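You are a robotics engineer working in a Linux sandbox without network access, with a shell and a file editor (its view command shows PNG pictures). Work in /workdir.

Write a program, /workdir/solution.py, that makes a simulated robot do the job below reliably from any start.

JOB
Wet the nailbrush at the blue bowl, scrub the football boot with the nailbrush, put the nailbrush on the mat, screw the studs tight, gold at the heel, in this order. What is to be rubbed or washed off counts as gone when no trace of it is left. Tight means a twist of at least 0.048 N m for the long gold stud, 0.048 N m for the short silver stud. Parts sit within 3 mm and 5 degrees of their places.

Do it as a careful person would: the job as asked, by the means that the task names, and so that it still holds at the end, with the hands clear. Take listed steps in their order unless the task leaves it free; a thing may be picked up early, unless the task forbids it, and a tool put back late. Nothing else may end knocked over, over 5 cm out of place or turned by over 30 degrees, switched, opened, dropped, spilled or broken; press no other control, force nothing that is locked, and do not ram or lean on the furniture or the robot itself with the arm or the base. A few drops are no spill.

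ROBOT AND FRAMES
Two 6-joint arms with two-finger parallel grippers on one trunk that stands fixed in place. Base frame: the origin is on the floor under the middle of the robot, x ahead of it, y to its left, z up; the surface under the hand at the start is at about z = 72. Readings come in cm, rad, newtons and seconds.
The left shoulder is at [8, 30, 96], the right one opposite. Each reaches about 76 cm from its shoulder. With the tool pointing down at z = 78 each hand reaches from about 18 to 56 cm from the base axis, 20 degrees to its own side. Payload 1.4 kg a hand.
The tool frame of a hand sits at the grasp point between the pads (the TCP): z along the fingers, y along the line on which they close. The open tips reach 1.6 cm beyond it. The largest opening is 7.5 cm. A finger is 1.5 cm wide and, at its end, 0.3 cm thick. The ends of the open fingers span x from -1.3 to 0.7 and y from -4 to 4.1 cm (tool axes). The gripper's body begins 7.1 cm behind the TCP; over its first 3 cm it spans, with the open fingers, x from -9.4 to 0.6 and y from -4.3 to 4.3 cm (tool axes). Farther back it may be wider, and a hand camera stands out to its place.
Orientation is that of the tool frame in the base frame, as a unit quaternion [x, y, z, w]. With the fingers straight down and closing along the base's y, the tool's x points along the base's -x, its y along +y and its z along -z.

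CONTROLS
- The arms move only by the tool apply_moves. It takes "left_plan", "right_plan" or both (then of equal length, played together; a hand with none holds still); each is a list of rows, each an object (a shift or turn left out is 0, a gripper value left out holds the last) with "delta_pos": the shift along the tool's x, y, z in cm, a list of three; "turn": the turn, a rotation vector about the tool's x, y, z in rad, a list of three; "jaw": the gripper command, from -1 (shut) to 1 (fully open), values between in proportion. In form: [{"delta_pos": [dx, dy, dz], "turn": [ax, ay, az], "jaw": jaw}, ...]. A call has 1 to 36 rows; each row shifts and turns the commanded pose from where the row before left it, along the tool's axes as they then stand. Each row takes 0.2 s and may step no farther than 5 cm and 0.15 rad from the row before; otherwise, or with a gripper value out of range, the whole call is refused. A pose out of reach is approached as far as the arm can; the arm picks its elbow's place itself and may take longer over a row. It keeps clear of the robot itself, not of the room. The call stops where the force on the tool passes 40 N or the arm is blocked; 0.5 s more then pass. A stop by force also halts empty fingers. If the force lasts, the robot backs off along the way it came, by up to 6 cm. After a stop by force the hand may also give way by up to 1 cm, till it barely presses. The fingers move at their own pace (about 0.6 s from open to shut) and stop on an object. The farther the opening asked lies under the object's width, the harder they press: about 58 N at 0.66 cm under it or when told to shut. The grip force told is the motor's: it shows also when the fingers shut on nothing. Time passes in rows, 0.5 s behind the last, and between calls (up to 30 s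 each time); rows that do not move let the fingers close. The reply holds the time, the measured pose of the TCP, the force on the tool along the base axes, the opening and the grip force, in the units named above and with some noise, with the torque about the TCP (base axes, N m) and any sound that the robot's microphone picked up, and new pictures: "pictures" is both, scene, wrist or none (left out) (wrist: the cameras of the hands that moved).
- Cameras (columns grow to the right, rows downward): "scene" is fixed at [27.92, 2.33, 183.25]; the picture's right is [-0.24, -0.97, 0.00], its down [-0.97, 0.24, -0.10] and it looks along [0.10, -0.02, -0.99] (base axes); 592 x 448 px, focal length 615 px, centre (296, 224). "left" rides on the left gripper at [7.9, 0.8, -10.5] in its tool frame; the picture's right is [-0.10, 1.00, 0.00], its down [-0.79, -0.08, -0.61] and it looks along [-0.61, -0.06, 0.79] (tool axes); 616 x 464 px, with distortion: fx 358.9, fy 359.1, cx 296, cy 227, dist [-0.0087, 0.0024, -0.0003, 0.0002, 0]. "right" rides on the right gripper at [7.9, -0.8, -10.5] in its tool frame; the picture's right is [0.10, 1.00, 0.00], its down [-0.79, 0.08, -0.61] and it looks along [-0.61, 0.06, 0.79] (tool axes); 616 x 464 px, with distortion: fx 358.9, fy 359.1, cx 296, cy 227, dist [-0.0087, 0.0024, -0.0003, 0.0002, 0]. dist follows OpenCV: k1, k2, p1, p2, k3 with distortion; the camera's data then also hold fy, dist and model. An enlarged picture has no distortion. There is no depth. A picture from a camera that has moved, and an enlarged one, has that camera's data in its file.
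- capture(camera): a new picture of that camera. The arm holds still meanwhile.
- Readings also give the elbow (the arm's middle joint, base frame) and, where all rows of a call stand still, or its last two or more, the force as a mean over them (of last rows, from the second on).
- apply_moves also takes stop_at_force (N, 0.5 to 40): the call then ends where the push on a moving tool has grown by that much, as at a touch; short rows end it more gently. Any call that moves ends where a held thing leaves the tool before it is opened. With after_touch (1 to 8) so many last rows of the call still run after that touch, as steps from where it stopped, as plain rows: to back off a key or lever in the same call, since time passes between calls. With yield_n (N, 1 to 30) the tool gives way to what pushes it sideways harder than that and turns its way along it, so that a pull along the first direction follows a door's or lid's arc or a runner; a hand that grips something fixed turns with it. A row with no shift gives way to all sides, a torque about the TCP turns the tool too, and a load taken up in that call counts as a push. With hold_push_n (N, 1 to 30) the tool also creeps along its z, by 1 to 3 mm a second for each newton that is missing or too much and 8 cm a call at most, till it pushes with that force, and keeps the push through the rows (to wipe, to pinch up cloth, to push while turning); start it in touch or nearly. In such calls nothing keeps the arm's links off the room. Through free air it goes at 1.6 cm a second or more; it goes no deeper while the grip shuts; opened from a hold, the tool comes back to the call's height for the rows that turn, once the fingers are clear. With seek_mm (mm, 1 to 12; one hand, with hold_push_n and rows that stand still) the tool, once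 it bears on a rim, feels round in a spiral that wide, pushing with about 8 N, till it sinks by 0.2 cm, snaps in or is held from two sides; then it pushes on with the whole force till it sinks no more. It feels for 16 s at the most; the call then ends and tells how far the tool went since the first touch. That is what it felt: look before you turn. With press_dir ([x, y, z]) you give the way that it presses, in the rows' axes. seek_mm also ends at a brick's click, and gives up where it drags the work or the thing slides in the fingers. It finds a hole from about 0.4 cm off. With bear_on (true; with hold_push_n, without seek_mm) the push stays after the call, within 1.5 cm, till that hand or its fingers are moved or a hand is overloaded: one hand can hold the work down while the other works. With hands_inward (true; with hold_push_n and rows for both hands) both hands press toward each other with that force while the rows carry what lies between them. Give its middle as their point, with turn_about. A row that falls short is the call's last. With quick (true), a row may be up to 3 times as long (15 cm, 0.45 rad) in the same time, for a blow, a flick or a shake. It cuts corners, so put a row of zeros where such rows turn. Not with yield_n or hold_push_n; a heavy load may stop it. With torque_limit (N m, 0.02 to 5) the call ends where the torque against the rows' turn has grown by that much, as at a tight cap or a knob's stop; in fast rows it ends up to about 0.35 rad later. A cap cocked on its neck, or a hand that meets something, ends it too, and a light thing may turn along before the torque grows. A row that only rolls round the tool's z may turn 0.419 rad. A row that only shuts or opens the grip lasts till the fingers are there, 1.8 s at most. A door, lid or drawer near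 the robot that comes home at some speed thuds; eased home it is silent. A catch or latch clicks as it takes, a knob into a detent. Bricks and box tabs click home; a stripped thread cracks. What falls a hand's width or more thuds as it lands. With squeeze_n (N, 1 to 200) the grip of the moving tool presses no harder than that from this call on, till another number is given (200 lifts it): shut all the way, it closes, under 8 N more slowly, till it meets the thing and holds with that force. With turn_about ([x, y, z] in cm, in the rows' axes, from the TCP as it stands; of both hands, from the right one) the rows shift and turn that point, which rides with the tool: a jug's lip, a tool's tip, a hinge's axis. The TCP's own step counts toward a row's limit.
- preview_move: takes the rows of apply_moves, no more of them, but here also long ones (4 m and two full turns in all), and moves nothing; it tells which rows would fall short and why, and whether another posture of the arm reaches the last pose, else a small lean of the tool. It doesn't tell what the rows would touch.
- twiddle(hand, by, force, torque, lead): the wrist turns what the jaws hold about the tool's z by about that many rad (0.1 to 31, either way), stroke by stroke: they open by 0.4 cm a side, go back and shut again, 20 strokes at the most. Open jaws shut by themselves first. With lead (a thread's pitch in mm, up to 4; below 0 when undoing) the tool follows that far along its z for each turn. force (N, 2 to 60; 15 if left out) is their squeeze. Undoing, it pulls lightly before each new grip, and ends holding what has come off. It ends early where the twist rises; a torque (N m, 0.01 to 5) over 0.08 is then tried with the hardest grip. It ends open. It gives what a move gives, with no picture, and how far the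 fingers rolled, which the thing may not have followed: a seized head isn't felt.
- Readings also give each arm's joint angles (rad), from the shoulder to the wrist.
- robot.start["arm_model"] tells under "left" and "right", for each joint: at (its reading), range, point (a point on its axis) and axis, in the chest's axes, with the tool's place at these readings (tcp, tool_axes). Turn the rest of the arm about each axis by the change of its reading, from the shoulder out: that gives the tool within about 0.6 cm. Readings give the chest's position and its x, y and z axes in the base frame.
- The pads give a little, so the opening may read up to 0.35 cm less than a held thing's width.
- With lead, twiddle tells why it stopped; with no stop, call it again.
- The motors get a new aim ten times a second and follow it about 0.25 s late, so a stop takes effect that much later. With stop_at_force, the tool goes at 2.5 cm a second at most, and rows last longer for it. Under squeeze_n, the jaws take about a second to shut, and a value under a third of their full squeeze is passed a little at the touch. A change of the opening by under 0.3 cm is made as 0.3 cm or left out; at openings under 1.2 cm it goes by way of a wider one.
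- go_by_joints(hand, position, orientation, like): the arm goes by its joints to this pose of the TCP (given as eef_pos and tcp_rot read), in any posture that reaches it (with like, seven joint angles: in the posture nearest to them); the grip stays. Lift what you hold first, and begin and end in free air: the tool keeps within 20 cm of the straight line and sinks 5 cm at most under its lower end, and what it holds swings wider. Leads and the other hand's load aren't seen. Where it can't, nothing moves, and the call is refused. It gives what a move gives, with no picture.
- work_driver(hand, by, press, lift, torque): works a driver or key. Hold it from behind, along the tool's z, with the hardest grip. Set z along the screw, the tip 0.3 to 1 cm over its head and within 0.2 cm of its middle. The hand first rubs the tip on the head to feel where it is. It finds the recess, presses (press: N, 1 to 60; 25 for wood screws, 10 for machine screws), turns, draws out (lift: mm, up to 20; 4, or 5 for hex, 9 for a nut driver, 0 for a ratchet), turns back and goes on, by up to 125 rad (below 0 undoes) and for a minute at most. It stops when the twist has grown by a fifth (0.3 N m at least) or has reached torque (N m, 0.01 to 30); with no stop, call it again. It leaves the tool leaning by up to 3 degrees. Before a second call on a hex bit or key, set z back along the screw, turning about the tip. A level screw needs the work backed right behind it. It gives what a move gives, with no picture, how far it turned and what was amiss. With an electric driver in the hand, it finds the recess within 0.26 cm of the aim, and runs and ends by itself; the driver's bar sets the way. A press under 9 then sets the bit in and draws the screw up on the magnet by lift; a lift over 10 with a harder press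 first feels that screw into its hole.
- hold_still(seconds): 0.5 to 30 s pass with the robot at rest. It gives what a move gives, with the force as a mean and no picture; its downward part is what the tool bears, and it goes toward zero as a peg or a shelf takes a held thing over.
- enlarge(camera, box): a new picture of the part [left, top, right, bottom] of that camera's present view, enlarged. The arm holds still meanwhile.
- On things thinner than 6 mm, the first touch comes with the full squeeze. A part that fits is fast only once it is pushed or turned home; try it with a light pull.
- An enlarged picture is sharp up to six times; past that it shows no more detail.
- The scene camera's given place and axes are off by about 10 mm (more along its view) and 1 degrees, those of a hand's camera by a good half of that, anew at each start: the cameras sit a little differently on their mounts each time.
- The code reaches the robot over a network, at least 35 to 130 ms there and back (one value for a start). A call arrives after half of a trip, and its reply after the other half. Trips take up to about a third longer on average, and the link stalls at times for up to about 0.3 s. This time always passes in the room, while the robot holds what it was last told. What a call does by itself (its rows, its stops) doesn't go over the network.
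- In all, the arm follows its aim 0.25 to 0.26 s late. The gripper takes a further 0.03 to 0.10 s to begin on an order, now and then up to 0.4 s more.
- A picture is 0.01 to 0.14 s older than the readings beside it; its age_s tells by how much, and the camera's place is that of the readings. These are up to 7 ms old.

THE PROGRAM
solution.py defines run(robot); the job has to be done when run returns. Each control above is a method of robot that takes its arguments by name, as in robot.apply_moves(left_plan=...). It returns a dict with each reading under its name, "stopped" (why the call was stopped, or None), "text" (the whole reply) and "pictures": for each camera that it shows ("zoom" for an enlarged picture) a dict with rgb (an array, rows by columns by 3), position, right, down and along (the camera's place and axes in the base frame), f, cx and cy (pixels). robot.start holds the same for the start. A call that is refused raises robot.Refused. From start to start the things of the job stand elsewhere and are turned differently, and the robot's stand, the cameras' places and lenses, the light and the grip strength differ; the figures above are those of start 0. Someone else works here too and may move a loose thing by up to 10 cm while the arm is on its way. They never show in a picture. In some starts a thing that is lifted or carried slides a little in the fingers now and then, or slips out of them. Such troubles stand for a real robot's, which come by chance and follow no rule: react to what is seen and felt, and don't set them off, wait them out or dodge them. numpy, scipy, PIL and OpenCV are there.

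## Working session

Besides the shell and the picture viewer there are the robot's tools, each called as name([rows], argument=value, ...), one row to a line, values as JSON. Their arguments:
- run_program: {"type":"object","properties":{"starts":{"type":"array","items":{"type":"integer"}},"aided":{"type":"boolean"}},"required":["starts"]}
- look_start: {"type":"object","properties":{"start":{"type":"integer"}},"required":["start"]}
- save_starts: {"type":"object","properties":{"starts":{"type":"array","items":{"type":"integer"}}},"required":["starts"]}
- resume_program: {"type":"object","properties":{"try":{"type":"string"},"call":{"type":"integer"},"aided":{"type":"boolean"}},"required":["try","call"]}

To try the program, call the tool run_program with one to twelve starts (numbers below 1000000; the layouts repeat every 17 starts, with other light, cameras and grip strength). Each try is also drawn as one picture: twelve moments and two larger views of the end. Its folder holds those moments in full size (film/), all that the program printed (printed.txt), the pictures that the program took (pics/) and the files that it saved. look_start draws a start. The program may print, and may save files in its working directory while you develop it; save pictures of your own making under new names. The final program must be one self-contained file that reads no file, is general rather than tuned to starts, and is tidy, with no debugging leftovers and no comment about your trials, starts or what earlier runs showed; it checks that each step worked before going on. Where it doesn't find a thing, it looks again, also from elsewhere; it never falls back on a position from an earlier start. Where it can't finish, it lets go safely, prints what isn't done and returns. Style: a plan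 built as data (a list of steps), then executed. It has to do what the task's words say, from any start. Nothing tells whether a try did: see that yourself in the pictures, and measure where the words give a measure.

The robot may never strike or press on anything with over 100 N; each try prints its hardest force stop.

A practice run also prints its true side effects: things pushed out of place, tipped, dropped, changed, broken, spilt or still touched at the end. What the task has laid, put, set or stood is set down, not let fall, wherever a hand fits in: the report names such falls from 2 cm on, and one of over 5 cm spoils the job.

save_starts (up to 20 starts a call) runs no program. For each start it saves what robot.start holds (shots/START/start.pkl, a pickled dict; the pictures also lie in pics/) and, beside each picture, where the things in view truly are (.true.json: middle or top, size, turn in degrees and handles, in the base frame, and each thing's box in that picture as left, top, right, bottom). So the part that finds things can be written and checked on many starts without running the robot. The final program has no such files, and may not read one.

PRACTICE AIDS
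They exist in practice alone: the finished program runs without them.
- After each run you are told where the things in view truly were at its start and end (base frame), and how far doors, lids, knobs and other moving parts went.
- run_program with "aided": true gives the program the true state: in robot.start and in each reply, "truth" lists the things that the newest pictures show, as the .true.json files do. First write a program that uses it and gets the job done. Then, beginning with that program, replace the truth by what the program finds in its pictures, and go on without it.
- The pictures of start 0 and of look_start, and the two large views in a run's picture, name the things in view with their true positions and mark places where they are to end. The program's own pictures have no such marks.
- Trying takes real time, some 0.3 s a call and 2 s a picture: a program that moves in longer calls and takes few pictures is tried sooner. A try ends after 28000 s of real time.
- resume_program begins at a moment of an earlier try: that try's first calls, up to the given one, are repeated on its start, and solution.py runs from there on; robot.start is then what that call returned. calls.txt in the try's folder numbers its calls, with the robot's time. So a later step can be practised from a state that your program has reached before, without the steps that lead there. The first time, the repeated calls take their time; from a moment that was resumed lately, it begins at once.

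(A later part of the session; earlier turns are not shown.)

```bash
cd /workdir; cat src/p5*.py src/p6*.py src/p9*.py
```

```text
# ---------------------------------------------------------------- keeping clear of things

TRUNK = (-10, -41, 79), (14, 41, 86)      # the robot's own top plate
STUD_AREA = (-24, -21, TABLE), (0, 23, BOARD + 2.5)       # in front of the boot
TABLE_AREA = (-23, -42, -99), (15, 22, 99)                # what is carried should stay above this
FINGER_Z = np.array([-5.1, -3.4, -2.3, -1.2, -0.3, 0.4, 1.0, 1.45])
FINGER_BACK = np.array([-8.6, -5.6, -4.1, -2.7, -2.0, -1.55, -1.1, -0.8])
FINGER_FRONT = np.linspace(0.7, 0.4, 8)
FINGER_THICK = np.array([3.2, 2.3, 1.6, 1.0, 0.75, 0.55, 0.35, 0.2])


def hand_spheres(opening, camera_y):
    """Spheres (x, y, z, radius) that cover a hand in its tool frame, padded more the farther from the tips."""
    spheres = [(x, side * (opening / 2 + 0.08 + y), z, 0.12)
               for z, back, front, thick in zip(FINGER_Z, FINGER_BACK, FINGER_FRONT, FINGER_THICK)
               for x in np.linspace(back, front, 3 if z > -1 else 5) for y in (0, thick) for side in (-1, 1)]
    spheres += [(x, y, z, 0.8) for x in np.linspace(-8.6, -0.2, 4) for y in np.linspace(-3.5, 3.5, 4) for z in (-6.5, -9.3)]
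    spheres += [(x, camera_y, -11.5, 0.7) for x in (0.5, 2.5, 4.5, 6.5)]
    spheres += [(8.7, camera_y, -11.5, 1.3), (-4.35, 0, -11, 3.1), (-4.35, 0, -14, 3.1)]
    spheres = np.array(spheres)
    spheres[:, 3] += np.minimum(0.45, 0.045 * np.linalg.norm(spheres[:, :3] - [0, 0, 1.5], axis=1))
    return spheres


def box_distance(points, low, high):
    d = np.maximum(np.asarray(low) - points, points - np.asarray(high))
    return np.linalg.norm(np.maximum(d, 0), axis=-1) + np.minimum(d.max(-1), 0)


class Scene:
    """What is known about the things on the table."""

    def __init__(self):
        self.boot = self.bowl = self.brush = self.mat = None
        self.studs, self.searched = [], False

    @property
    def table(self):
        return self.boot.p[2] + TABLE if self.boot else TABLE_HEIGHT

    def ground(self, points):
        """Height of what lies under points: the sole (if they are above it), the rack, the board or the table."""
        x, y, z = np.moveaxis(self.boot.local(points), -1, 0)
        return self.boot.p[2] + np.select([(sole_distance(x, y) < 0) & (z > -2), (abs(x + 12.5) < 1.25) & (abs(y) < 14),
                                           (abs(x + 5) < 13) & (abs(y) < 22)], [0, RACK, BOARD], TABLE)

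    def solids(self, skip=None):
        """What may hide a stud from a camera."""
        pose = self.boot.p, self.boot.R
        return [block(pose, (-13.75, -14, TABLE), (-11.25, 14, RACK - 0.1)), block(pose, (-18, -22, TABLE), (8, 22, BOARD - 0.3)),
                block(pose, (-4.8, -13.6, -9), (4.8, 13.6, -0.4))] + [stud.solid() for stud in self.studs if stud is not skip]

    def distance(self, points, skip=()):
        if self.boot is None:
            return np.minimum(points[..., 2] - TABLE_HEIGHT - 16, 62 - points[..., 0])
        local = self.boot.local(points)
        gaps = [local[..., 2] - TABLE, box_distance(local, (-18, -22, TABLE), (8, 22, BOARD)),
                box_distance(local, (-13.75, -14, TABLE), (-11.25, 14, RACK)),
                box_distance(local, (20, -99, TABLE), (99, 99, 14)),
                box_distance(np.stack([sole_distance(local[..., 0], local[..., 1]), local[..., 2]], -1), (-99, -99), (0, 0)),
                box_distance(local, (-4, -11, TABLE), (4, 11, BOARD - 0.3)) - 1.5]
        if not self.searched:
            gaps.append(box_distance(local, *STUD_AREA))
        for stud in self.studs:
            if stud not in skip:
                x, y, z = np.moveaxis((points - stud.p) @ stud.R, -1, 0)
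                height = CONES[stud.kind][2]
                gaps.append(box_distance(np.stack([np.hypot(x, y) - np.interp(z, [0.8, height], [1.0, 0.6]), z], -1),
                                         (-9, -0.2), (0, height)))
        if self.bowl and self.bowl not in skip:
            x, y, z = np.moveaxis(points - self.bowl.p, -1, 0)
            gaps.append(box_distance(np.stack([np.hypot(x, y), z], -1), (6.25, -9), (6.95, 0)))
        if self.brush and self.brush not in skip:
            gaps.append(box_distance((points - self.brush.p) @ self.brush.R, -BRUSH * [0.5, 0.5, 1], BRUSH * [0.5, 0.5, 0]))
        return np.min(gaps, 0)

    def clearance(self, arm, q, opening=None, load=None, skip=()):
        """Smallest gap between the things and an arm with a load (a body in the tool frame), per posture."""
        spheres = hand_spheres(arm.opening if opening is None else opening, arm.mount[0][1])
        spheres = np.vstack([spheres, load.spheres()]) if load else spheres
        p, R, joints, _ = arm.chain.forward(np.nan_to_num(q) + arm.error[:6])
        hand = p[:, None] + spheres[:, :3] @ np.swapaxes(R, 1, 2)
        links = np.stack([joints[:, 4], joints[:, 3], (2 * joints[:, 3] + joints[:, 2]) / 3], 1)
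        points, radii = np.concatenate([hand, links], 1), np.r_[spheres[:, 3], 5.5, 5.0, 4.0]
        gaps = self.distance(points + arm.error[6:9], skip) - radii
        points, radii = points[:, radii > 0.7], radii[radii > 0.7]
        upper = joints[:, 2:3] - joints[:, 1:2]
        part = np.clip(((points - joints[:, 1:2]) * upper).sum(-1, keepdims=True) / (upper ** 2).sum(-1, keepdims=True), -0.3, 0.7)
        own = np.minimum(box_distance(points, *TRUNK) - np.maximum(radii + 1.0, 5.4),
                         np.linalg.norm(points - joints[:, 1:2] - part * upper, axis=-1) - 6.5 - radii)
        return np.minimum(gaps.min(1), own.min(1))

    def overhang(self, arm, q):
        """How far beyond the table a loaded hand is."""
        return box_distance(self.boot.local(arm.pose_at(q)[0]), *TABLE_AREA).clip(0) if arm.held else np.zeros(len(q))

    def room(self, arm, poses, opening=None, skip=()):
        """Ease of poses: the gap (cm) to the things, or 20 times the joints' margin (rad) if that is less."""
        q = arm.joints(*stack(poses))
        room = 20 * (arm.chain.margin(q) - 0.02)
        reached = room > 0
        if reached.any():
            room[reached] = np.minimum(room[reached], self.clearance(arm, q[reached], opening, skip=skip))
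        return np.where(reached, room, -9.0)

    def route(self, arm, goal, skip=()):
        """Postures from where an arm is to a goal posture, keeping clear of everything."""
        ends = np.array([arm.q, goal])
        places = arm.pose_at(ends)[0]
        tight = np.minimum(self.clearance(arm, ends, load=arm.held, skip=skip), 1.5) - 0.25

        def steps(a, b, fine=1.0):
            (p0, p1), (R0, R1) = arm.pose_at(np.array([a, b]))
            size = max(np.linalg.norm(p1 - p0) / 3.5, np.linalg.norm(to_vector(R0.T @ R1)) / 0.125, abs(b - a).max() / 0.14)
            n = max(1, int(np.ceil(size * fine)))
            return a + (b - a) * np.arange(1, n + 1)[:, None] / n

        def free(path):
            away = np.linalg.norm(arm.pose_at(path)[0][:, None] - places, axis=2)
            needed = np.minimum((tight + 0.2 * away).min(1), 2.0)
            return self.clearance(arm, path, load=arm.held, skip=skip) > needed

        nodes = list(ends)
        for q in (*ends, ends.mean(0)):
            p, R = arm.pose_at(q)
            inward = unit((arm.base - p) * [1, 1, 0])
            for shift in (4 * UP, 9 * UP, 17 * UP, -5 * R[:, 2], -12 * R[:, 2], 10 * UP + 6 * inward, 20 * UP + 8 * inward):
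                nodes.append(arm.joints(p + shift, R))
            for radius, height in ((36, 98), (48, 98), (42, 110)):
                nodes.append(arm.joints((arm.base * [1, 1, 0]) - radius * inward + height * UP, attitude(heading(-inward), 0.6)))
        nodes = np.array(nodes)
        usable = (arm.chain.margin(nodes) > 0.03) & free(np.nan_to_num(nodes))
        nodes = nodes[usable | (np.arange(len(nodes)) < 2)]
        cost = np.linalg.norm((nodes[:, None] - nodes) * [2, 2, 1.5, 1, 1, 0.7], axis=2) + 0.1
        cost[:, 2:] += 0.2 * self.overhang(arm, nodes[2:])
        queue, done = [(0.0, 0.0, (0,))] if tight[1] > -0.9 else [], set()
        while queue:
            _, spent, chain = heapq.heappop(queue)
            last = chain[-1]
            if last in done or (len(chain) > 1 and not free(steps(nodes[chain[-2]], nodes[last], 2.5)).all()):
                continue
            if last == 1:
                return np.vstack([steps(nodes[i], nodes[j]) for i, j in zip(chain, chain[1:])])
            done.add(last)
            for i in set(range(len(nodes))) - done:
                heapq.heappush(queue, (spent + cost[last, i] + cost[i, 1] * (i != 1), spent + cost[last, i], chain + (i,)))
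        arm.astray = tight[0] < 1
        raise Trouble(f"there is no free way for the {arm.side} arm")

    def travel(self, arm, pose, skip=()):
        """Take an arm through free air to a pose."""
        goal = arm.joints(*pose)
        if not arm.chain.margin(goal) > -0.02:
            raise Trouble(f"the {arm.side} arm cannot reach there")
        for _ in range(2):
            aims = arm.aims(self.route(arm, goal, skip))
            arm.send(aims + aims[-1:] * 2)
            if np.linalg.norm(arm.pose()[0] - pose[0]) < 1.5:
                return
            arm.resync()
        arm.astray = True
        raise Trouble(f"the {arm.side} arm did not get there")

    def lookouts(self, arm, points, distances, steep=0.5):
        """Postures in free air for looking down at points; the camera's places; which points each one shows."""
        target = points.mean(0)
        grid = np.array(list(itertools.product(np.arange(-1.2, 1.21, 0.2), np.arange(-0.3, 1.0, 0.15), distances,
                                               (-0.5, 0, 0.5) if arm.held else (0,), np.arange(-0.45, 0.2, 0.12), [1])))
        R = attitude(heading(target - arm.base) + grid[:, 0], grid[:, 1])
        place, axes = arm.camera()
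        ray = (R @ axes @ unit(grid[:, 3:])[..., None])[..., 0]
        eyes = target - grid[:, 2:3] * ray
        q = arm.joints(eyes - R @ place, R)
        good = arm.chain.margin(q) > 0.06
        good[good] = (self.clearance(arm, q[good], load=arm.held) > 3.5) & (self.overhang(arm, q[good]) == 0)
        if not good.any():
            raise Trouble(f"the {arm.side} hand has no place to look from")
        good &= -ray[:, 2] > min(steep, -ray[good, 2].min() - 0.25)
        return q[good], eyes[good], arm.in_view((points - eyes[good, None]) @ R[good] + place)


# ---------------------------------------------------------------- finding the boot, the bowl, the brush and the mat

BRUSH = np.array([10.5, 3.8, 3.7])
BACK, ROUNDING = 1.8, 0.35                # of the brush's red back
BOWL_RIM, BOWL_HEIGHT = (6.35, 6.85), 5.0
MAT, MAT_HEIGHT = np.array([17.0, 10.0]), 0.3
TABLE_HEIGHT = 72.0                       # as the robot's description gives it


class Brush(Body):
    """p is the middle of the back's top face, x runs along it, the bristles point down z."""

    CENTRE = np.array([0, 0, -BACK / 2])

    @property
    def foot(self):
        return self.p - BRUSH[2] * self.axis

    def solid(self):
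        return block((self.p, self.R), -BRUSH * [0.5, 0.5, 1], BRUSH * [0.5, 0.5, 0])

    def spheres(self):
        centres = np.array(list(itertools.product(np.linspace(-4.4, 4.4, 5), (-1.1, 1.1), (-0.9, -2.8))))
        return np.c_[self.p + centres @ self.R.T, np.full(len(centres), 0.9)]

    def edges(self, eye):
        """The outline of the back, a box with rounded edges."""
        eye = (eye - self.middle) @ self.R
        inner, parts = np.r_[BRUSH[:2], BACK] / 2 - ROUNDING, []
        for k, along in enumerate(np.eye(3)):
            count = int(4 * inner[k]) + 4
            for corner in set(itertools.product(*[(0,) if i == k else (-1, 1) for i in range(3)])):
                ray = (eye - corner * inner) * (1 - along)
                sine = min(0.9, ROUNDING / np.linalg.norm(ray))
                for side in (-1, 1):
                    normal = side * np.sqrt(1 - sine ** 2) * np.cross(along, unit(ray)) + sine * unit(ray)
                    if (normal * corner >= 0).all():
                        parts.append((corner * inner + ROUNDING * normal + np.linspace(-1, 1, count)[:, None] * inner * along,
                                      np.tile(along, (count, 1)), np.full(count, 2 * inner[k] / count)))
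        points, along, length = (np.concatenate(x) for x in zip(*parts))
        length = length * np.linalg.norm(np.cross(along, unit(eye - points)), axis=1)
        return self.middle + points @ self.R.T, along @ self.R.T, length


def sole_distance(x, y):
    """Distance from the outline of the sole, below zero inside."""
    along = np.clip(y, -10.1, 9.6)
    return np.hypot(x, y - along) - np.interp(along, [-10.1, -6.5, -3, 3, 9.6], [3.7, 5.2, 4.95, 4.1, 3.9])


def rectangle(size):
    return lambda x, y: np.maximum(abs(x) - size[0] / 2, abs(y) - size[1] / 2)


def colour_classes(rgb):
    red, green, blue = np.moveaxis(rgb + 6, -1, 0)
    value, least = rgb.max(-1), rgb.min(-1)
    bright = np.percentile(value, 90)
    classes = {"red": (red > 1.5 * green) & (blue > 0.68 * green) & (red > 1.45 * blue),
               "blue": (blue > 1.2 * red) & (blue > 1.05 * green),
               "green": (green > 1.13 * red) & (green > blue),
               "white": (least > 0.72 * value) & (value > 0.62 * bright),
               "dark": (least > 0.6 * value) & (value < 0.5 * bright)}
    classes["dark or red"] = classes["dark"] | classes["red"]
    classes["water"] = classes["blue"] | classes["white"]
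    return {**classes, **{"not " + name: ~found for name, found in classes.items()}}


# A thing's height over the table, its outline, its symmetry, and the colours at distances from that outline.
LOOKS = {
    "boot": (-TABLE, sole_distance, 360, [("white", -2, -0.3), ("not white", 0.7, 2.5), ("green", 2, 12, 0.15)]),
    "bowl": (BOWL_HEIGHT, lambda x, y: np.hypot(x, y) - 6.6, 1,
             [("water", -9, -0.6), ("blue", -2.2, -0.6, 0.5), ("white", -0.25, 0.25, 0.7), ("not water", 0.8, 2.5)]),
    "brush": (BRUSH[2] - 0.4, rectangle(BRUSH), 180, [("red", -9, -0.2), ("not red", 0.7, 2.5)]),
    "mat": (MAT_HEIGHT, rectangle(MAT), 180, [("dark or red", -9, -0.2), ("not dark", 0.3, 2.0)]),
}


def spot(view, name, floor, middle, half, grain=0.4):
    """Score, place and yaw of the best match for a thing's look, within `half` cm of a place on a floor."""
    height, outline, symmetry, bands = LOOKS[name]

    def sheet(reach):
        steps = np.arange(-int(reach / grain), int(reach / grain) + 1) * grain
        return np.stack(np.meshgrid(steps, steps, [0], indexing="ij"), -1)[:, :, 0]

    points = sheet(half + 10) + [middle[0], middle[1], floor + height]
    known = cv2.erode(view.shows(points.reshape(-1, 3)).reshape(points.shape[:2]).astype(np.float32), np.ones((3, 3)))
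    classes = colour_classes(view.colours(points, grain))
    window, best = sheet(14 + max(band[2] for band in bands) if name == "boot" else 12), (0.0, None, 0.0)
    for yaw in np.arange(-symmetry // 2, symmetry // 2, 6) * DEG:
        distance = outline(*np.moveaxis(window @ spin(UP, yaw), -1, 0)[:2])
        score = (abs(points - middle)[..., :2].max(-1) <= half).astype(float)
        for colour, near, far, *enough in bands:
            band = ((distance > near) & (distance < far)).astype(np.float32)
            seen, right = (cv2.filter2D(layer, -1, band / band.sum(), borderType=cv2.BORDER_CONSTANT)
                           for layer in (known, known * classes[colour]))
            score *= np.clip(right / (0.85 * seen + 0.15) / (enough or [1])[0], 0, 1)
        if score.max() > best[0]:
            best = score.max(), points[np.unravel_index(score.argmax(), score.shape)], yaw
    return best


# ---------------------------------------------------------------- the plan

SOCKET_ORDER = {4: "far toe", 5: "near toe", 2: "far middle", 3: "near middle", 0: "far heel", 1: "near heel"}
Step = collections.namedtuple("Step", "goal action arguments tries vital", defaults=((), 6, True))


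class Worker(Fitter):
    """Carries out a plan, and leaves everything safe whatever comes of it."""

    def recover(self):
        for arm in (self.left, self.right):
            if arm.astray:
                arm.back_off()

    def attempt(self, step):
        """Whether a step came off within its tries."""
        for _ in range(step.tries):
            try:
                self.recover()
                step.action(*step.arguments)
                return True
            except Exception as trouble:
                print(f"{step.goal}: {trouble}")
        return False

    def let_go(self, arm):
        """Set down what a hand holds, in a good place or else on what lies under it."""
        if isinstance(arm.held, Stud):
            self.attempt(Step("put the stud down", lambda: arm.held and self.lay_stud(self.best_lay(0)), tries=2))
        elif arm.held:
            self.attempt(Step("put the brush down", self.stow_brush, tries=2))
        if arm.held:
            spheres = arm.load().spheres()
            height = (spheres[:, 2] - spheres[:, 3] - self.scene.ground(spheres[:, :3])).min()
            self.attempt(Step("lower the hand", lambda: arm.line(raised(arm.pose(), -height), 1.0, stop_at_force=15), tries=1))
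            arm.held = None
            arm.set_opening(min(arm.opening + 1.5, FULL_OPENING), rest=4)
            arm.back_off()

    def withdraw(self):
        for arm in (self.left, self.right):
            self.let_go(arm)
        for arm in (self.left, self.right):
            self.park(arm)

    def carry_out(self, plan):
        undone = {step.goal: None for step in plan}
        for step in plan:
            if self.attempt(step):
                undone.pop(step.goal, None)
            elif step.vital:
                break
        self.attempt(Step("clear the hands", self.withdraw, tries=3))
        print("Not done: " + "; ".join(undone) if undone else "The job is done.")


def make_plan(worker):
    studs = [Step(f"screw a {KINDS[socket]} stud tight in the {place} socket", worker.screw_in, (socket,), vital=False)
             for socket, place in SOCKET_ORDER.items()]
    return [Step("find the boot, the bowl, the brush and the mat", worker.find_things, tries=3),
            Step("calibrate the left hand", worker.calibrate, (worker.left, 5), 3),
            Step("calibrate the right hand", worker.calibrate, (worker.right, 4), 3),
            Step("wet the brush at the bowl", worker.wet_brush, tries=10),
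            Step("scrub the boot", worker.scrub, tries=10),
            Step("put the brush on the mat", worker.stow_brush, tries=10),
            Step("calibrate the left hand for the studs", worker.calibrate, (worker.left, 7), 3),
            *studs,
            *studs,         # one that failed may come off once the others are out of its way
            Step("free the hands", worker.withdraw, tries=3),
            Step("leave the brush on the mat", worker.check_brush, tries=3)]


def run(robot):
    worker = Worker(robot)
    worker.carry_out(make_plan(worker))
```

```bash
cd /workdir; cat src/p7*.py
```

```text
# ---------------------------------------------------------------- looking round

# Where the hands wait while the table is searched: angle outward, radius, height, lean.
WAITING = [(0, 34, 97, 0), (70, 30, 99, 0), (-25, 32, 101, 0.15), (25, 42, 97, 0.4), (-10, 24, 97, -0.1)]
WORK_AREA = np.array([48.0, 0.0, 0.0]), 36


def ring(middle, radius, count=12):
    return middle + radius * level(np.arange(count) * 2 * np.pi / count)


class Station:
    """The two arms and the table in front of them."""

    def __init__(self, robot):
        self.robot, self.scene = robot, Scene()
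        self.left, self.right = Arm(robot, "left"), Arm(robot, "right")

    def other(self, arm):
        return self.right if arm is self.left else self.left

    def park(self, arm, place=WAITING[1]):
        angle, radius, height, lean = place
        yaw = angle * DEG * np.sign(arm.base[1])
        pose = arm.base * [1, 1, 0] + radius * level(yaw) + height * UP, attitude(yaw, lean)
        if np.linalg.norm(arm.pose()[0] - pose[0]) > 3:
            self.scene.travel(arm, pose)

    def overview(self):
        picture = self.robot.capture(camera="scene")["pictures"]["scene"]
        return View(picture, solids=self.left.solids() + self.right.solids())

    def note(self, name, place, yaw):
        if name == "boot":
            self.scene.boot = Boot(place, yaw)
        elif name == "bowl":
            self.scene.bowl = Rings(place, BOWL_RIM)
        elif name == "brush":
            self.scene.brush = Brush(place + 0.4 * UP, spin(UP, yaw))
        else:
            self.scene.mat = Body(place, spin(UP, yaw))

    def find_things(self):
        """Rough places of the large things, from the scene camera or else from the hands."""
        for arm in (self.left, self.right):
            arm.rise(max(WAITING[0][2] - arm.pose()[0][2], 0), step=4)
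            arm.resync()
        found = {}
        for place in WAITING:
            for arm in (self.left, self.right):
                self.park(arm, place)
            for look in (self.overview, self.left.look, self.right.look)[:1 if place in WAITING[:2] else 3]:
                missing = [name for name in LOOKS if found.get(name, [0])[0] < (0.75 if name == "mat" else 0.6)]
                view = look() if missing else None
                for name in missing:
                    found[name] = max(found.get(name, [-1]), spot(view, name, TABLE_HEIGHT, *WORK_AREA), key=lambda f: f[0])
            if min(score for score, _, _ in found.values()) > 0.6:
                break
        for name, (score, place, yaw) in found.items():
            if score < 0.4:
                raise Trouble(f"the {name} was not found")
            self.note(name, place, yaw)

    def calibrate(self, arm, count):
        """Learn an arm's errors from several views of the boot's sockets."""
        boot = self.scene.boot
        self.park(self.other(arm))
        arm.sightings, used = [], []
        for _ in range(count + 5):
            q, _, shown = self.scene.lookouts(arm, boot.sockets, (22, 27, 33, 40))
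            q = q[shown.sum(1) == shown.sum(1).max()]
            apart = np.linalg.norm(q[:, None] - used, axis=2).min(1) if used else -np.linalg.norm(q - np.median(q, 0), axis=1)
            used.append(q[apart.argmax()])
            self.scene.travel(arm, arm.pose_at(used[-1]))
            if boot.sight(arm, arm.look()) or boot.sight(arm, arm.zoom(boot.p, 30)):
                arm.calibrate()
                if arm is self.left:
                    self.anchor(arm)
            if len(arm.sightings) >= count:
                break
        arm.tips = finger_tips(arm)
        if len(arm.sightings) < count // 2 or arm.calibrate() > 2.0:
            raise Trouble(f"the {arm.side} hand could not make out the boot's sockets")

    def anchor(self, arm):
        """Put the boot where an arm sees it if that arm's foot is taken to stand right."""
        scene, turn = self.scene, spin(arm.chain.axes[0], -arm.error[0])

        def moved(points):
            return arm.base + (points - arm.error[6:9] * [1, 1, 0] - arm.base) @ turn.T

        for thing in (scene.bowl, scene.brush, scene.mat):
            thing.p = thing.p + moved(scene.boot.p) - scene.boot.p
        scene.boot.stand(moved(scene.boot.p), scene.boot.yaw + heading(turn[:, 0]))
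        arm.sightings = [(q, sense, moved(marks), *rest) for q, sense, marks, *rest in arm.sightings]
        arm.error[[0, 6, 7]] = 0

    def visit(self, arm, points, distances, used, steep=0.5):
        """Go to a lookout for points, away from the camera places in `used`; which of the points it shows."""
        q, eyes, shown = self.scene.lookouts(arm, points, distances, steep)
        worth = (shown * (1 - unit(points - eyes[:, None])[..., 2])).mean(1) - 0.03 * np.linalg.norm(q - arm.q, axis=1)
        for eye in used:
            worth -= 0.6 * np.exp(-np.linalg.norm(eyes - eye, axis=1) / 10)
        used.append(eyes[worth.argmax()])
        self.scene.travel(arm, arm.pose_at(q[worth.argmax()]))
        return shown[worth.argmax()]

    def locate(self, arm, name):
        """Find the bowl, the brush or the mat anew with a hand camera."""
        scene = self.scene
        self.park(self.other(arm))
        near = getattr(scene, name).p.copy()
        for radius in (7, 14, 22):
            floors = {scene.ground(near), scene.table + MAT_HEIGHT} if name == "brush" else {scene.table}
            near[2] = (max(floors) if radius < 10 else min(floors)) + LOOKS[name][0]
            points, used = np.vstack([ring(near, radius), ring(near, radius / 2, 6)]), []
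            for _ in range(2):
                shown = self.visit(arm, points, (19 + radius, 26 + radius), used)
                points = points if shown.all() else points[~shown]
                view = arm.look()
                score, place, yaw = max((spot(view, name, floor, near, radius + 5) for floor in floors), key=lambda f: f[0])
                if score > 0.5:
                    self.note(name, place, yaw)
                    if name == "mat" or self.check(name, view, 1.2) or score > 0.75:
                        return getattr(scene, name)
            self.park(arm)
            view = self.overview()
            score, place, _ = max((spot(view, name, floor, *WORK_AREA) for floor in floors), key=lambda f: f[0])
            near = place if score > 0.5 else near
        raise Trouble(f"the {name} was not found")

    def check(self, name, view, doubt):
        """Whether a picture shows the bowl or the brush about where it is believed to be; if so, note its place."""
        guess = getattr(self.scene, name)
        starts = [guess.placed(place, guess.R) for place in (guess.p, *ring(guess.p, doubt, 6))]
        fits = fit_large(starts, view, ((0.3, 0.3, 0.03), (0.002, 0.002, 0.2)))
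        fits = [seen for seen in fits if seen.score > 0.35 and abs(seen.p[2] - guess.p[2]) < 0.9]
        if fits:
            setattr(self.scene, name, fits[0])
        return bool(fits)


def fit_large(guesses, view, loose, reaches=(0.8, 0.5, 0.5, 0.3, 0.3, 0.2, 0.2)):
    """Fits of a large body begun at several guesses, the best one first."""
    sketch = Sketch(view, guesses[0].middle)
    return sorted((refine(guess, [sketch], reaches, loose) for guess in guesses), key=lambda body: -body.score)


# ---------------------------------------------------------------- washing

PINCH = np.array([0, 0, 0.8])             # the point between the pads that goes to the middle of the brush's back
DIP = 3.5                                 # how far the bristles go below the rim
SOLE_LANES, SOLE_ENDS = (0.0, 1.0, -1.0), (-10.2, 11.7)
SCRUB_FORCE, SCRUB_DRAG = 3.0, 0.4        # N, and the share of it that moves the brush along


def standing_brush(foot, yaw, pitch=0.0):
    R = spin(UP, yaw) @ spin((0, 1, 0), pitch)
    return Brush(foot + BRUSH[2] * R[:, 2], R)


def raised(pose, height):
    return pose[0] + height * UP, pose[1]


def brush_grips(brush):
    """Tool poses that take a brush across its back, each with its drawback."""
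    for end, lean, shift in itertools.product((0, np.pi), np.arange(-10, 61, 5) * DEG, (0, -1.5, -3)):
        yaw = heading(brush.R[:, 0]) + end
        R = attitude(yaw, lean)
        yield (brush.middle - 0.15 * UP + shift * level(yaw) - R @ PINCH, R), -0.25 * shift + 1.2 * max(0, abs(lean - 0.65) - 0.15)


def squared(held):
    """A brush in the tool's frame as the shut jaws leave it, with its x pointing away from the wrist."""
    across = np.array([0, 1.0, 0])
    axis = unit(held.axis * (1 - across))
    return held.placed(held.p * (1 - across), np.array([np.cross(across, axis), across, axis]).T)


def firm(held):
    """Whether the pads still cover enough of the brush's back."""
    return (PINCH - held.middle) @ held.axis < 0.4


class Washer(Station):
    """Wets the brush, scrubs the sole and puts the brush away."""

    def __init__(self, robot):
        super().__init__(robot)
        self.known = {}

    # -- plans

    def best_setting(self, arm, held, places, lift, opening=BRUSH[1], skip=()):
        """Of some (brush, drawback) pairs the one that an arm reaches with most ease, and that ease."""
        skip = (self.scene.brush, *skip)
        poses = [held.holder(brush) for brush, _ in places]
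        room = np.min([self.scene.room(arm, [raised(pose, up) for pose in poses], opening, skip) for up in (-0.3, lift)], 0)
        ease = np.where(room > 0.15, np.minimum(room, 1.2) + 2 - [drawback for _, drawback in places], -1.0)
        return places[ease.argmax()][0], ease.max()

    def dips(self, arm):
        bowl = self.scene.bowl
        for turn, pitch in itertools.product(np.arange(-45, 46, 15) * DEG, np.array([0, -5, -10, 5]) * DEG):
            brush = standing_brush(bowl.p - DIP * UP, heading(bowl.p - arm.base) + turn, pitch)
            yield brush.placed(brush.p + (bowl.p - brush.middle) * [1, 1, 0], brush.R), 0.2 * abs(turn) + 6 * abs(pitch)

    def stows(self, arm):
        mat = self.scene.mat
        for turn, along in itertools.product(np.arange(-180, 180, 10) * DEG, np.arange(-4, 4.1, 1.0)):
            reach = abs(spin(UP, turn)[:2, :2]) @ BRUSH[:2] / 2 + [abs(along), 0]
            yield (standing_brush(mat.p + along * mat.R[:, 0], heading(mat.R[:, 0]) + turn),
                   0.15 * abs(along) + 0.6 * np.clip(reach + 1.0 - MAT / 2, 0, None).sum())

    def lanes(self, arm, held):
        """The heading at which an arm scrubs the whole sole with most ease, and that ease."""
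        boot = self.scene.boot
        ends = boot.world([(x, y, 0) for x in SOLE_LANES[1:] for y in SOLE_ENDS])
        yaws = heading(boot.p - arm.base) + np.arange(-60, 61, 10) * DEG
        poses = [raised(held.holder(standing_brush(end, yaw)), up) for yaw in yaws for end in ends for up in (-0.3, 2.5)]
        room = self.scene.room(arm, poses, BRUSH[1], (self.scene.brush,)).reshape(len(yaws), -1).min(1)
        ease = np.where(room > 0.15, np.minimum(room, 1.2) + 2 - 0.5 * abs(np.sin(yaws - boot.yaw)), -1.0)
        return yaws[ease.argmax()], ease.max()

    def ease(self, arm, held, use):
        """How well a grip serves a use: one of the arm's own, or (the arm to take over, its uses)."""
        if use == "dip":
            return self.best_setting(arm, held, list(self.dips(arm)), 7)[1]
        if use == "stow":
            return self.best_setting(arm, held, list(self.stows(arm)), 3, 6.0)[1]
        if use == "scrub":
            return self.lanes(arm, held)[1]
        return self.best_setting(arm, held, self.relays(*use), 3, 6.0)[1]

    def best_grip(self, arm, brush, uses):
        """The grip on a brush that serves some uses best, and how well."""
        grips = list(brush_grips(brush))
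        skip = (self.scene.brush,)
        room = np.min([self.scene.room(arm, [raised(pose, up) for pose, _ in grips], 7.0, skip) for up in (0, 4)], 0)
        worth = np.where(room > 0.15, np.minimum(room, 1.2) + 2 - [drawback for _, drawback in grips], -1.0)
        best = None, -1.0
        for i in np.argsort(-worth):
            if worth[i] <= max(best[1], 0):
                break
            held, ease = squared(brush.seen_from(grips[i][0])), worth[i]
            for use in uses:
                if ease > best[1]:
                    key = arm.side, use, tuple(np.round(held.p, 1))
                        self.known[key] = self.ease(arm, held, use)
                    ease = min(ease, self.known[key] - grips[i][1])
            best = max(best, (grips[i][0], ease), key=lambda b: b[1])
        return best

    def relays(self, taker, uses):
        """Places on the sole, or else on the mat, from which an arm can take the brush over for its uses."""
        if (taker, uses) not in self.known:
            scene, places = self.scene, []
            feet = [(scene.boot.world([0, y, 0]), 0.0) for y in (-8, -5)]
            feet += [(scene.mat.p + y * scene.mat.R[:, 0], 0.5) for y in (-3, 0, 3)]
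            for (foot, drawback), yaw in itertools.product(feet, np.arange(-90, 90, 15) * DEG):
                brush = standing_brush(foot, yaw)
                ease = self.best_grip(taker, brush, uses)[1]
                places += [(standing_brush(foot, yaw + end), 3.2 - ease + drawback if ease > 0 else 9) for end in (0, np.pi)]
            self.known[taker, uses] = places
        return self.known[taker, uses]

    # -- handling

    def feel_brush(self, arm):
        """Make sure that the brush is still in the hand, and see how it has turned or slid there."""
        view = arm.view(self.robot.capture(camera=arm.side)["pictures"][arm.side])
        self.scene.brush, held, arm.held = arm.load(), arm.held, None
        if abs(arm.opening - BRUSH[1]) > 0.6:
            raise Trouble("the brush left the hand")

        def fit(angles, slides, loose):
            turned = [held.placed(PINCH + R @ (held.p - PINCH), R @ held.R) for R in spin((0, 1, 0), np.array(angles) * DEG)]
            starts = [brush.placed(brush.p + brush.R @ slide, brush.R).carried(arm.pose()) for brush in turned for slide in slides]
            return fit_large(starts, view, loose, (0.4, 0.3, 0.3, 0.2, 0.2))[0]

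        seen = fit((0, -5, 5, -10, 10, -18, 18), [(0, 0, 0)], (0.015, (0.001, 0.2, 0.001)))
        if seen.score < 0.52:
            slid = fit((0, -8, 8), list(itertools.product((-1, 0, 1), [0], (-1.1, -0.5, 0))), ((0.1, 0.015, 0.1), (0.001, 0.05, 0.001)))
            seen = slid if slid.score > seen.score + 0.02 else seen
        self.scene.brush, arm.held = None, squared(seen.seen_from(arm.pose())) if seen.score > 0.3 else held
        return view

    def take_brush(self, arm, grip):
        scene = self.scene
        held = scene.brush.seen_from(grip)
        scene.travel(arm, raised(grip, 4))
        for height in (0.8, 0):
            if not self.check("brush", arm.look(), 1.0) or np.linalg.norm(held.holder(scene.brush)[0] - grip[0]) > 2.5:
                raise Trouble("the brush is not where it was")
            arm.line(raised(held.holder(scene.brush), height), step=1.2)
        self.check("brush", arm.look(), 0.5)
        arm.set_opening(0, rest=6, squeeze_n=60)
        arm.held, scene.brush = squared(scene.brush.seen_from(arm.pose())), None
        arm.rise(3)
        self.feel_brush(arm)

    def set_brush(self, arm, place):
        self.scene.travel(arm, raised(arm.held.holder(place), 3))
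        self.feel_brush(arm)
        arm.line(raised(arm.held.holder(place), -0.6), step=0.8, rest=2)
        arm.relax()
        brush, arm.held = arm.load(), None
        self.scene.brush = standing_brush(np.r_[brush.foot[:2], place.foot[2]], heading(brush.R[:, 0]))
        arm.set_opening(6.0, rest=3)
        arm.rise(4)
        arm.set_opening(FULL_OPENING)

    def hold_brush(self, arm, use, wish=()):
        """Get the brush into a hand in a grip that serves a use, and if it can be, a further one."""
        other, options = self.other(arm), [(use, *wish), (use,)]
        for _ in range(4):
            holder = arm if arm.held else other if other.held else None
            if holder:
                self.feel_brush(holder)
                if holder is arm and firm(arm.held) and self.ease(arm, arm.held, use) > 0:
                    return
                choices = [self.best_setting(holder, holder.held, self.relays(arm, uses), 3, 6.0) for uses in options]
                place, ease = choices[0] if choices[0][1] > choices[1][1] - 0.6 else choices[1]
                if ease <= 0:
                    raise Trouble("there is no place to pass the brush on")
                self.park(self.other(holder))
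                self.set_brush(holder, place)
            for hand, wanted in ((arm, options), (other, [((arm, (use,)),)]), (arm, [((arm, (use,)),)])):
                if any(self.best_grip(hand, self.scene.brush, uses)[0] for uses in wanted):
                    break
            hand.set_opening(FULL_OPENING)
            brush = self.locate(hand, "brush")
            grips = [self.best_grip(hand, brush, uses) for uses in wanted]
            grip = grips[0][0] if grips[0][1] > max(0, grips[-1][1] - 0.6) else grips[-1][0]
            if grip:
                self.take_brush(hand, grip)
        raise Trouble("the brush cannot be taken")

    # -- steps

    def wet_brush(self):
        arm, scene = self.right, self.scene
        if not self.left.held:
            self.locate(arm, "bowl")
        self.hold_brush(arm, "dip", [(self.left, ("scrub",))])
        self.park(self.left)
        place = self.best_setting(arm, arm.held, list(self.dips(arm)), 7)[0]
        for height in (7.5, 4.5):
            bowl = scene.bowl.p
            scene.travel(arm, raised(arm.held.holder(place), height))
            dry = self.feel_brush(arm)
            dry.solids.append(arm.load().solid())
            if not self.check("bowl", dry, 1.0) or np.linalg.norm(scene.bowl.p - bowl) > 2.5:
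                raise Trouble("the bowl is not where it was")
            place = place.placed(place.p + scene.bowl.p - bowl, place.R)
        pose, before = arm.held.holder(place), bristle_tone(dry, arm.load())
        for depth in (0, 0.4):
            arm.line(raised(pose, 4), step=1)
            arm.settle(raised(pose, 4), PINCH, (0.15, 0.15, 0.3), tries=2)
            arm.line(raised(pose, -depth), step=0.6, rest=12)
            under = scene.bowl.p[2] - arm.load().foot[2] > DIP - 0.3
            arm.line(raised(pose, 4.5), step=0.6, rest=12)
            if bristle_tone(self.feel_brush(arm), arm.load()) < 0.85 * before or (under and depth):
                return
        raise Trouble("the bristles did not get wet")

    def mud_left(self, arm):
        """Area (square cm) of the sole that looks stained from every side; a shadow moves with the hand."""
        boot, grain = self.scene.boot, 0.1
        local = np.stack(np.meshgrid(np.arange(-5.5, 5.5, grain), np.arange(-12, 12.5, grain), [0], indexing="ij"), -1)[:, :, 0]
        bare = (sole_distance(local[..., 0], local[..., 1]) < -1.1) & (np.linalg.norm(local[..., None, :] - SOCKETS, axis=-1).min(-1) > 1.3)
        points, stained, used = boot.world(local), bare.copy(), []
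        while len(used) < 4 and stained.sum() > 10:
            doubtful = points[stained][::1 + stained.sum() // 150]
            shown = self.visit(arm, doubtful, (22, 27, 33), used)
            part = doubtful[shown] if shown.any() else doubtful
            view = arm.zoom((part.min(0) + part.max(0)) / 2, 1.4 * np.linalg.norm(np.ptp(part, axis=0)) + 8)
            seen = view.shows(points.reshape(-1, 3), [arm.load().solid()]).reshape(bare.shape)
            seen = (bare & ndimage.binary_erosion(seen, iterations=7, border_value=1)).astype(np.float32)
            tone = np.log(view.colours(points, grain).mean(-1) + 5)
            tone = cv2.GaussianBlur(tone * seen, (0, 0), 2) / np.maximum(cv2.GaussianBlur(seen, (0, 0), 2), 1e-6)
            clean = cv2.erode(cv2.dilate(tone * seen, np.ones((31, 31))) + 9 * (1 - seen), np.ones((31, 31)))
            stained &= (seen == 0) | (clean - tone > 0.03)
        return stained.sum() * grain ** 2

    def scrub_round(self, arm, force):
        self.hold_brush(arm, "scrub", ["stow"])
        self.park(self.right)
        boot, yaw = self.scene.boot, self.lanes(arm, arm.held)[0]

        def at(x, y, height=0.0):
            return raised(arm.held.holder(standing_brush(boot.world([x, y, 0]), yaw)), height)

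        self.scene.travel(arm, at(0, 0, 2.5))
        self.feel_brush(arm)
        if not firm(arm.held):
            raise Trouble("the brush has slid in the fingers")
        arm.resync()
        poses = between(arm.pose(), at(0, 0), 0.8)
        forces = [np.zeros(3)] * len(poses)
        for x, y in [*itertools.product(SOLE_LANES * 3, SOLE_ENDS), (0, 0)]:
            stroke = between(poses[-1], at(x, y), 2.2)
            forces += [force * (SCRUB_DRAG * unit(stroke[-1][0] - poses[-1][0]) - UP)] * len(stroke)
            poses += stroke
        arm.push(poses + between(poses[-1], at(0, 0, 2.5), 0.9), forces + [np.zeros(3)] * 4, arm.held.foot)
        self.feel_brush(arm)

    def scrub(self):
        """Scrub till no mud shows, and one round more; wet the brush again if the mud stays."""
        arm, force, mud = self.left, SCRUB_FORCE, np.inf
        for _ in range(5):
            self.scrub_round(arm, force)
            before, mud = mud, self.mud_left(arm)
            if mud <= 0.1:
                return self.scrub_round(arm, force)
            if mud > 0.6 * before:
                force = min(1.2 * force, 1.45 * SCRUB_FORCE)
        self.wet_brush()
        raise Trouble("some mud is left")

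    def stow_brush(self):
        arm = self.left if self.left.held and self.ease(self.left, self.left.held, "stow") > 2 else self.right
        self.hold_brush(arm, "stow")
        self.locate(arm, "mat")
        self.set_brush(arm, self.best_setting(arm, arm.held, list(self.stows(arm)), 3, 6.0)[0])
        if not self.brush_on_mat(arm):
            raise Trouble("the brush is not on the mat")

    def brush_on_mat(self, arm):
        brush, mat = self.locate(arm, "brush"), self.scene.mat
        return rectangle(MAT)(*((brush.spheres()[:, :3] - mat.p) @ mat.R).T[:2]).max() <= 0

    def check_brush(self):
        """See that the brush still lies on the mat, and put it back if it does not."""
        if not (self.left.held or self.right.held):
            self.locate(self.right, "mat")
            if self.brush_on_mat(self.right):
                return
        self.stow_brush()


def bristle_tone(view, brush):
    """Brightness of the bristles at the near end of a held brush, against that of its back."""
    def tone(low, high):
        y, z = np.meshgrid(np.linspace(-1, 1, 60), np.linspace(low, high, 20))
        return np.percentile(view.colours(brush.p + np.stack([0 * y - 4.7, y, z], -1) @ brush.R.T, 0.02)[..., 0], 70)

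    return tone(-3.1, -2.4) / tone(-1.3, -0.6)
```

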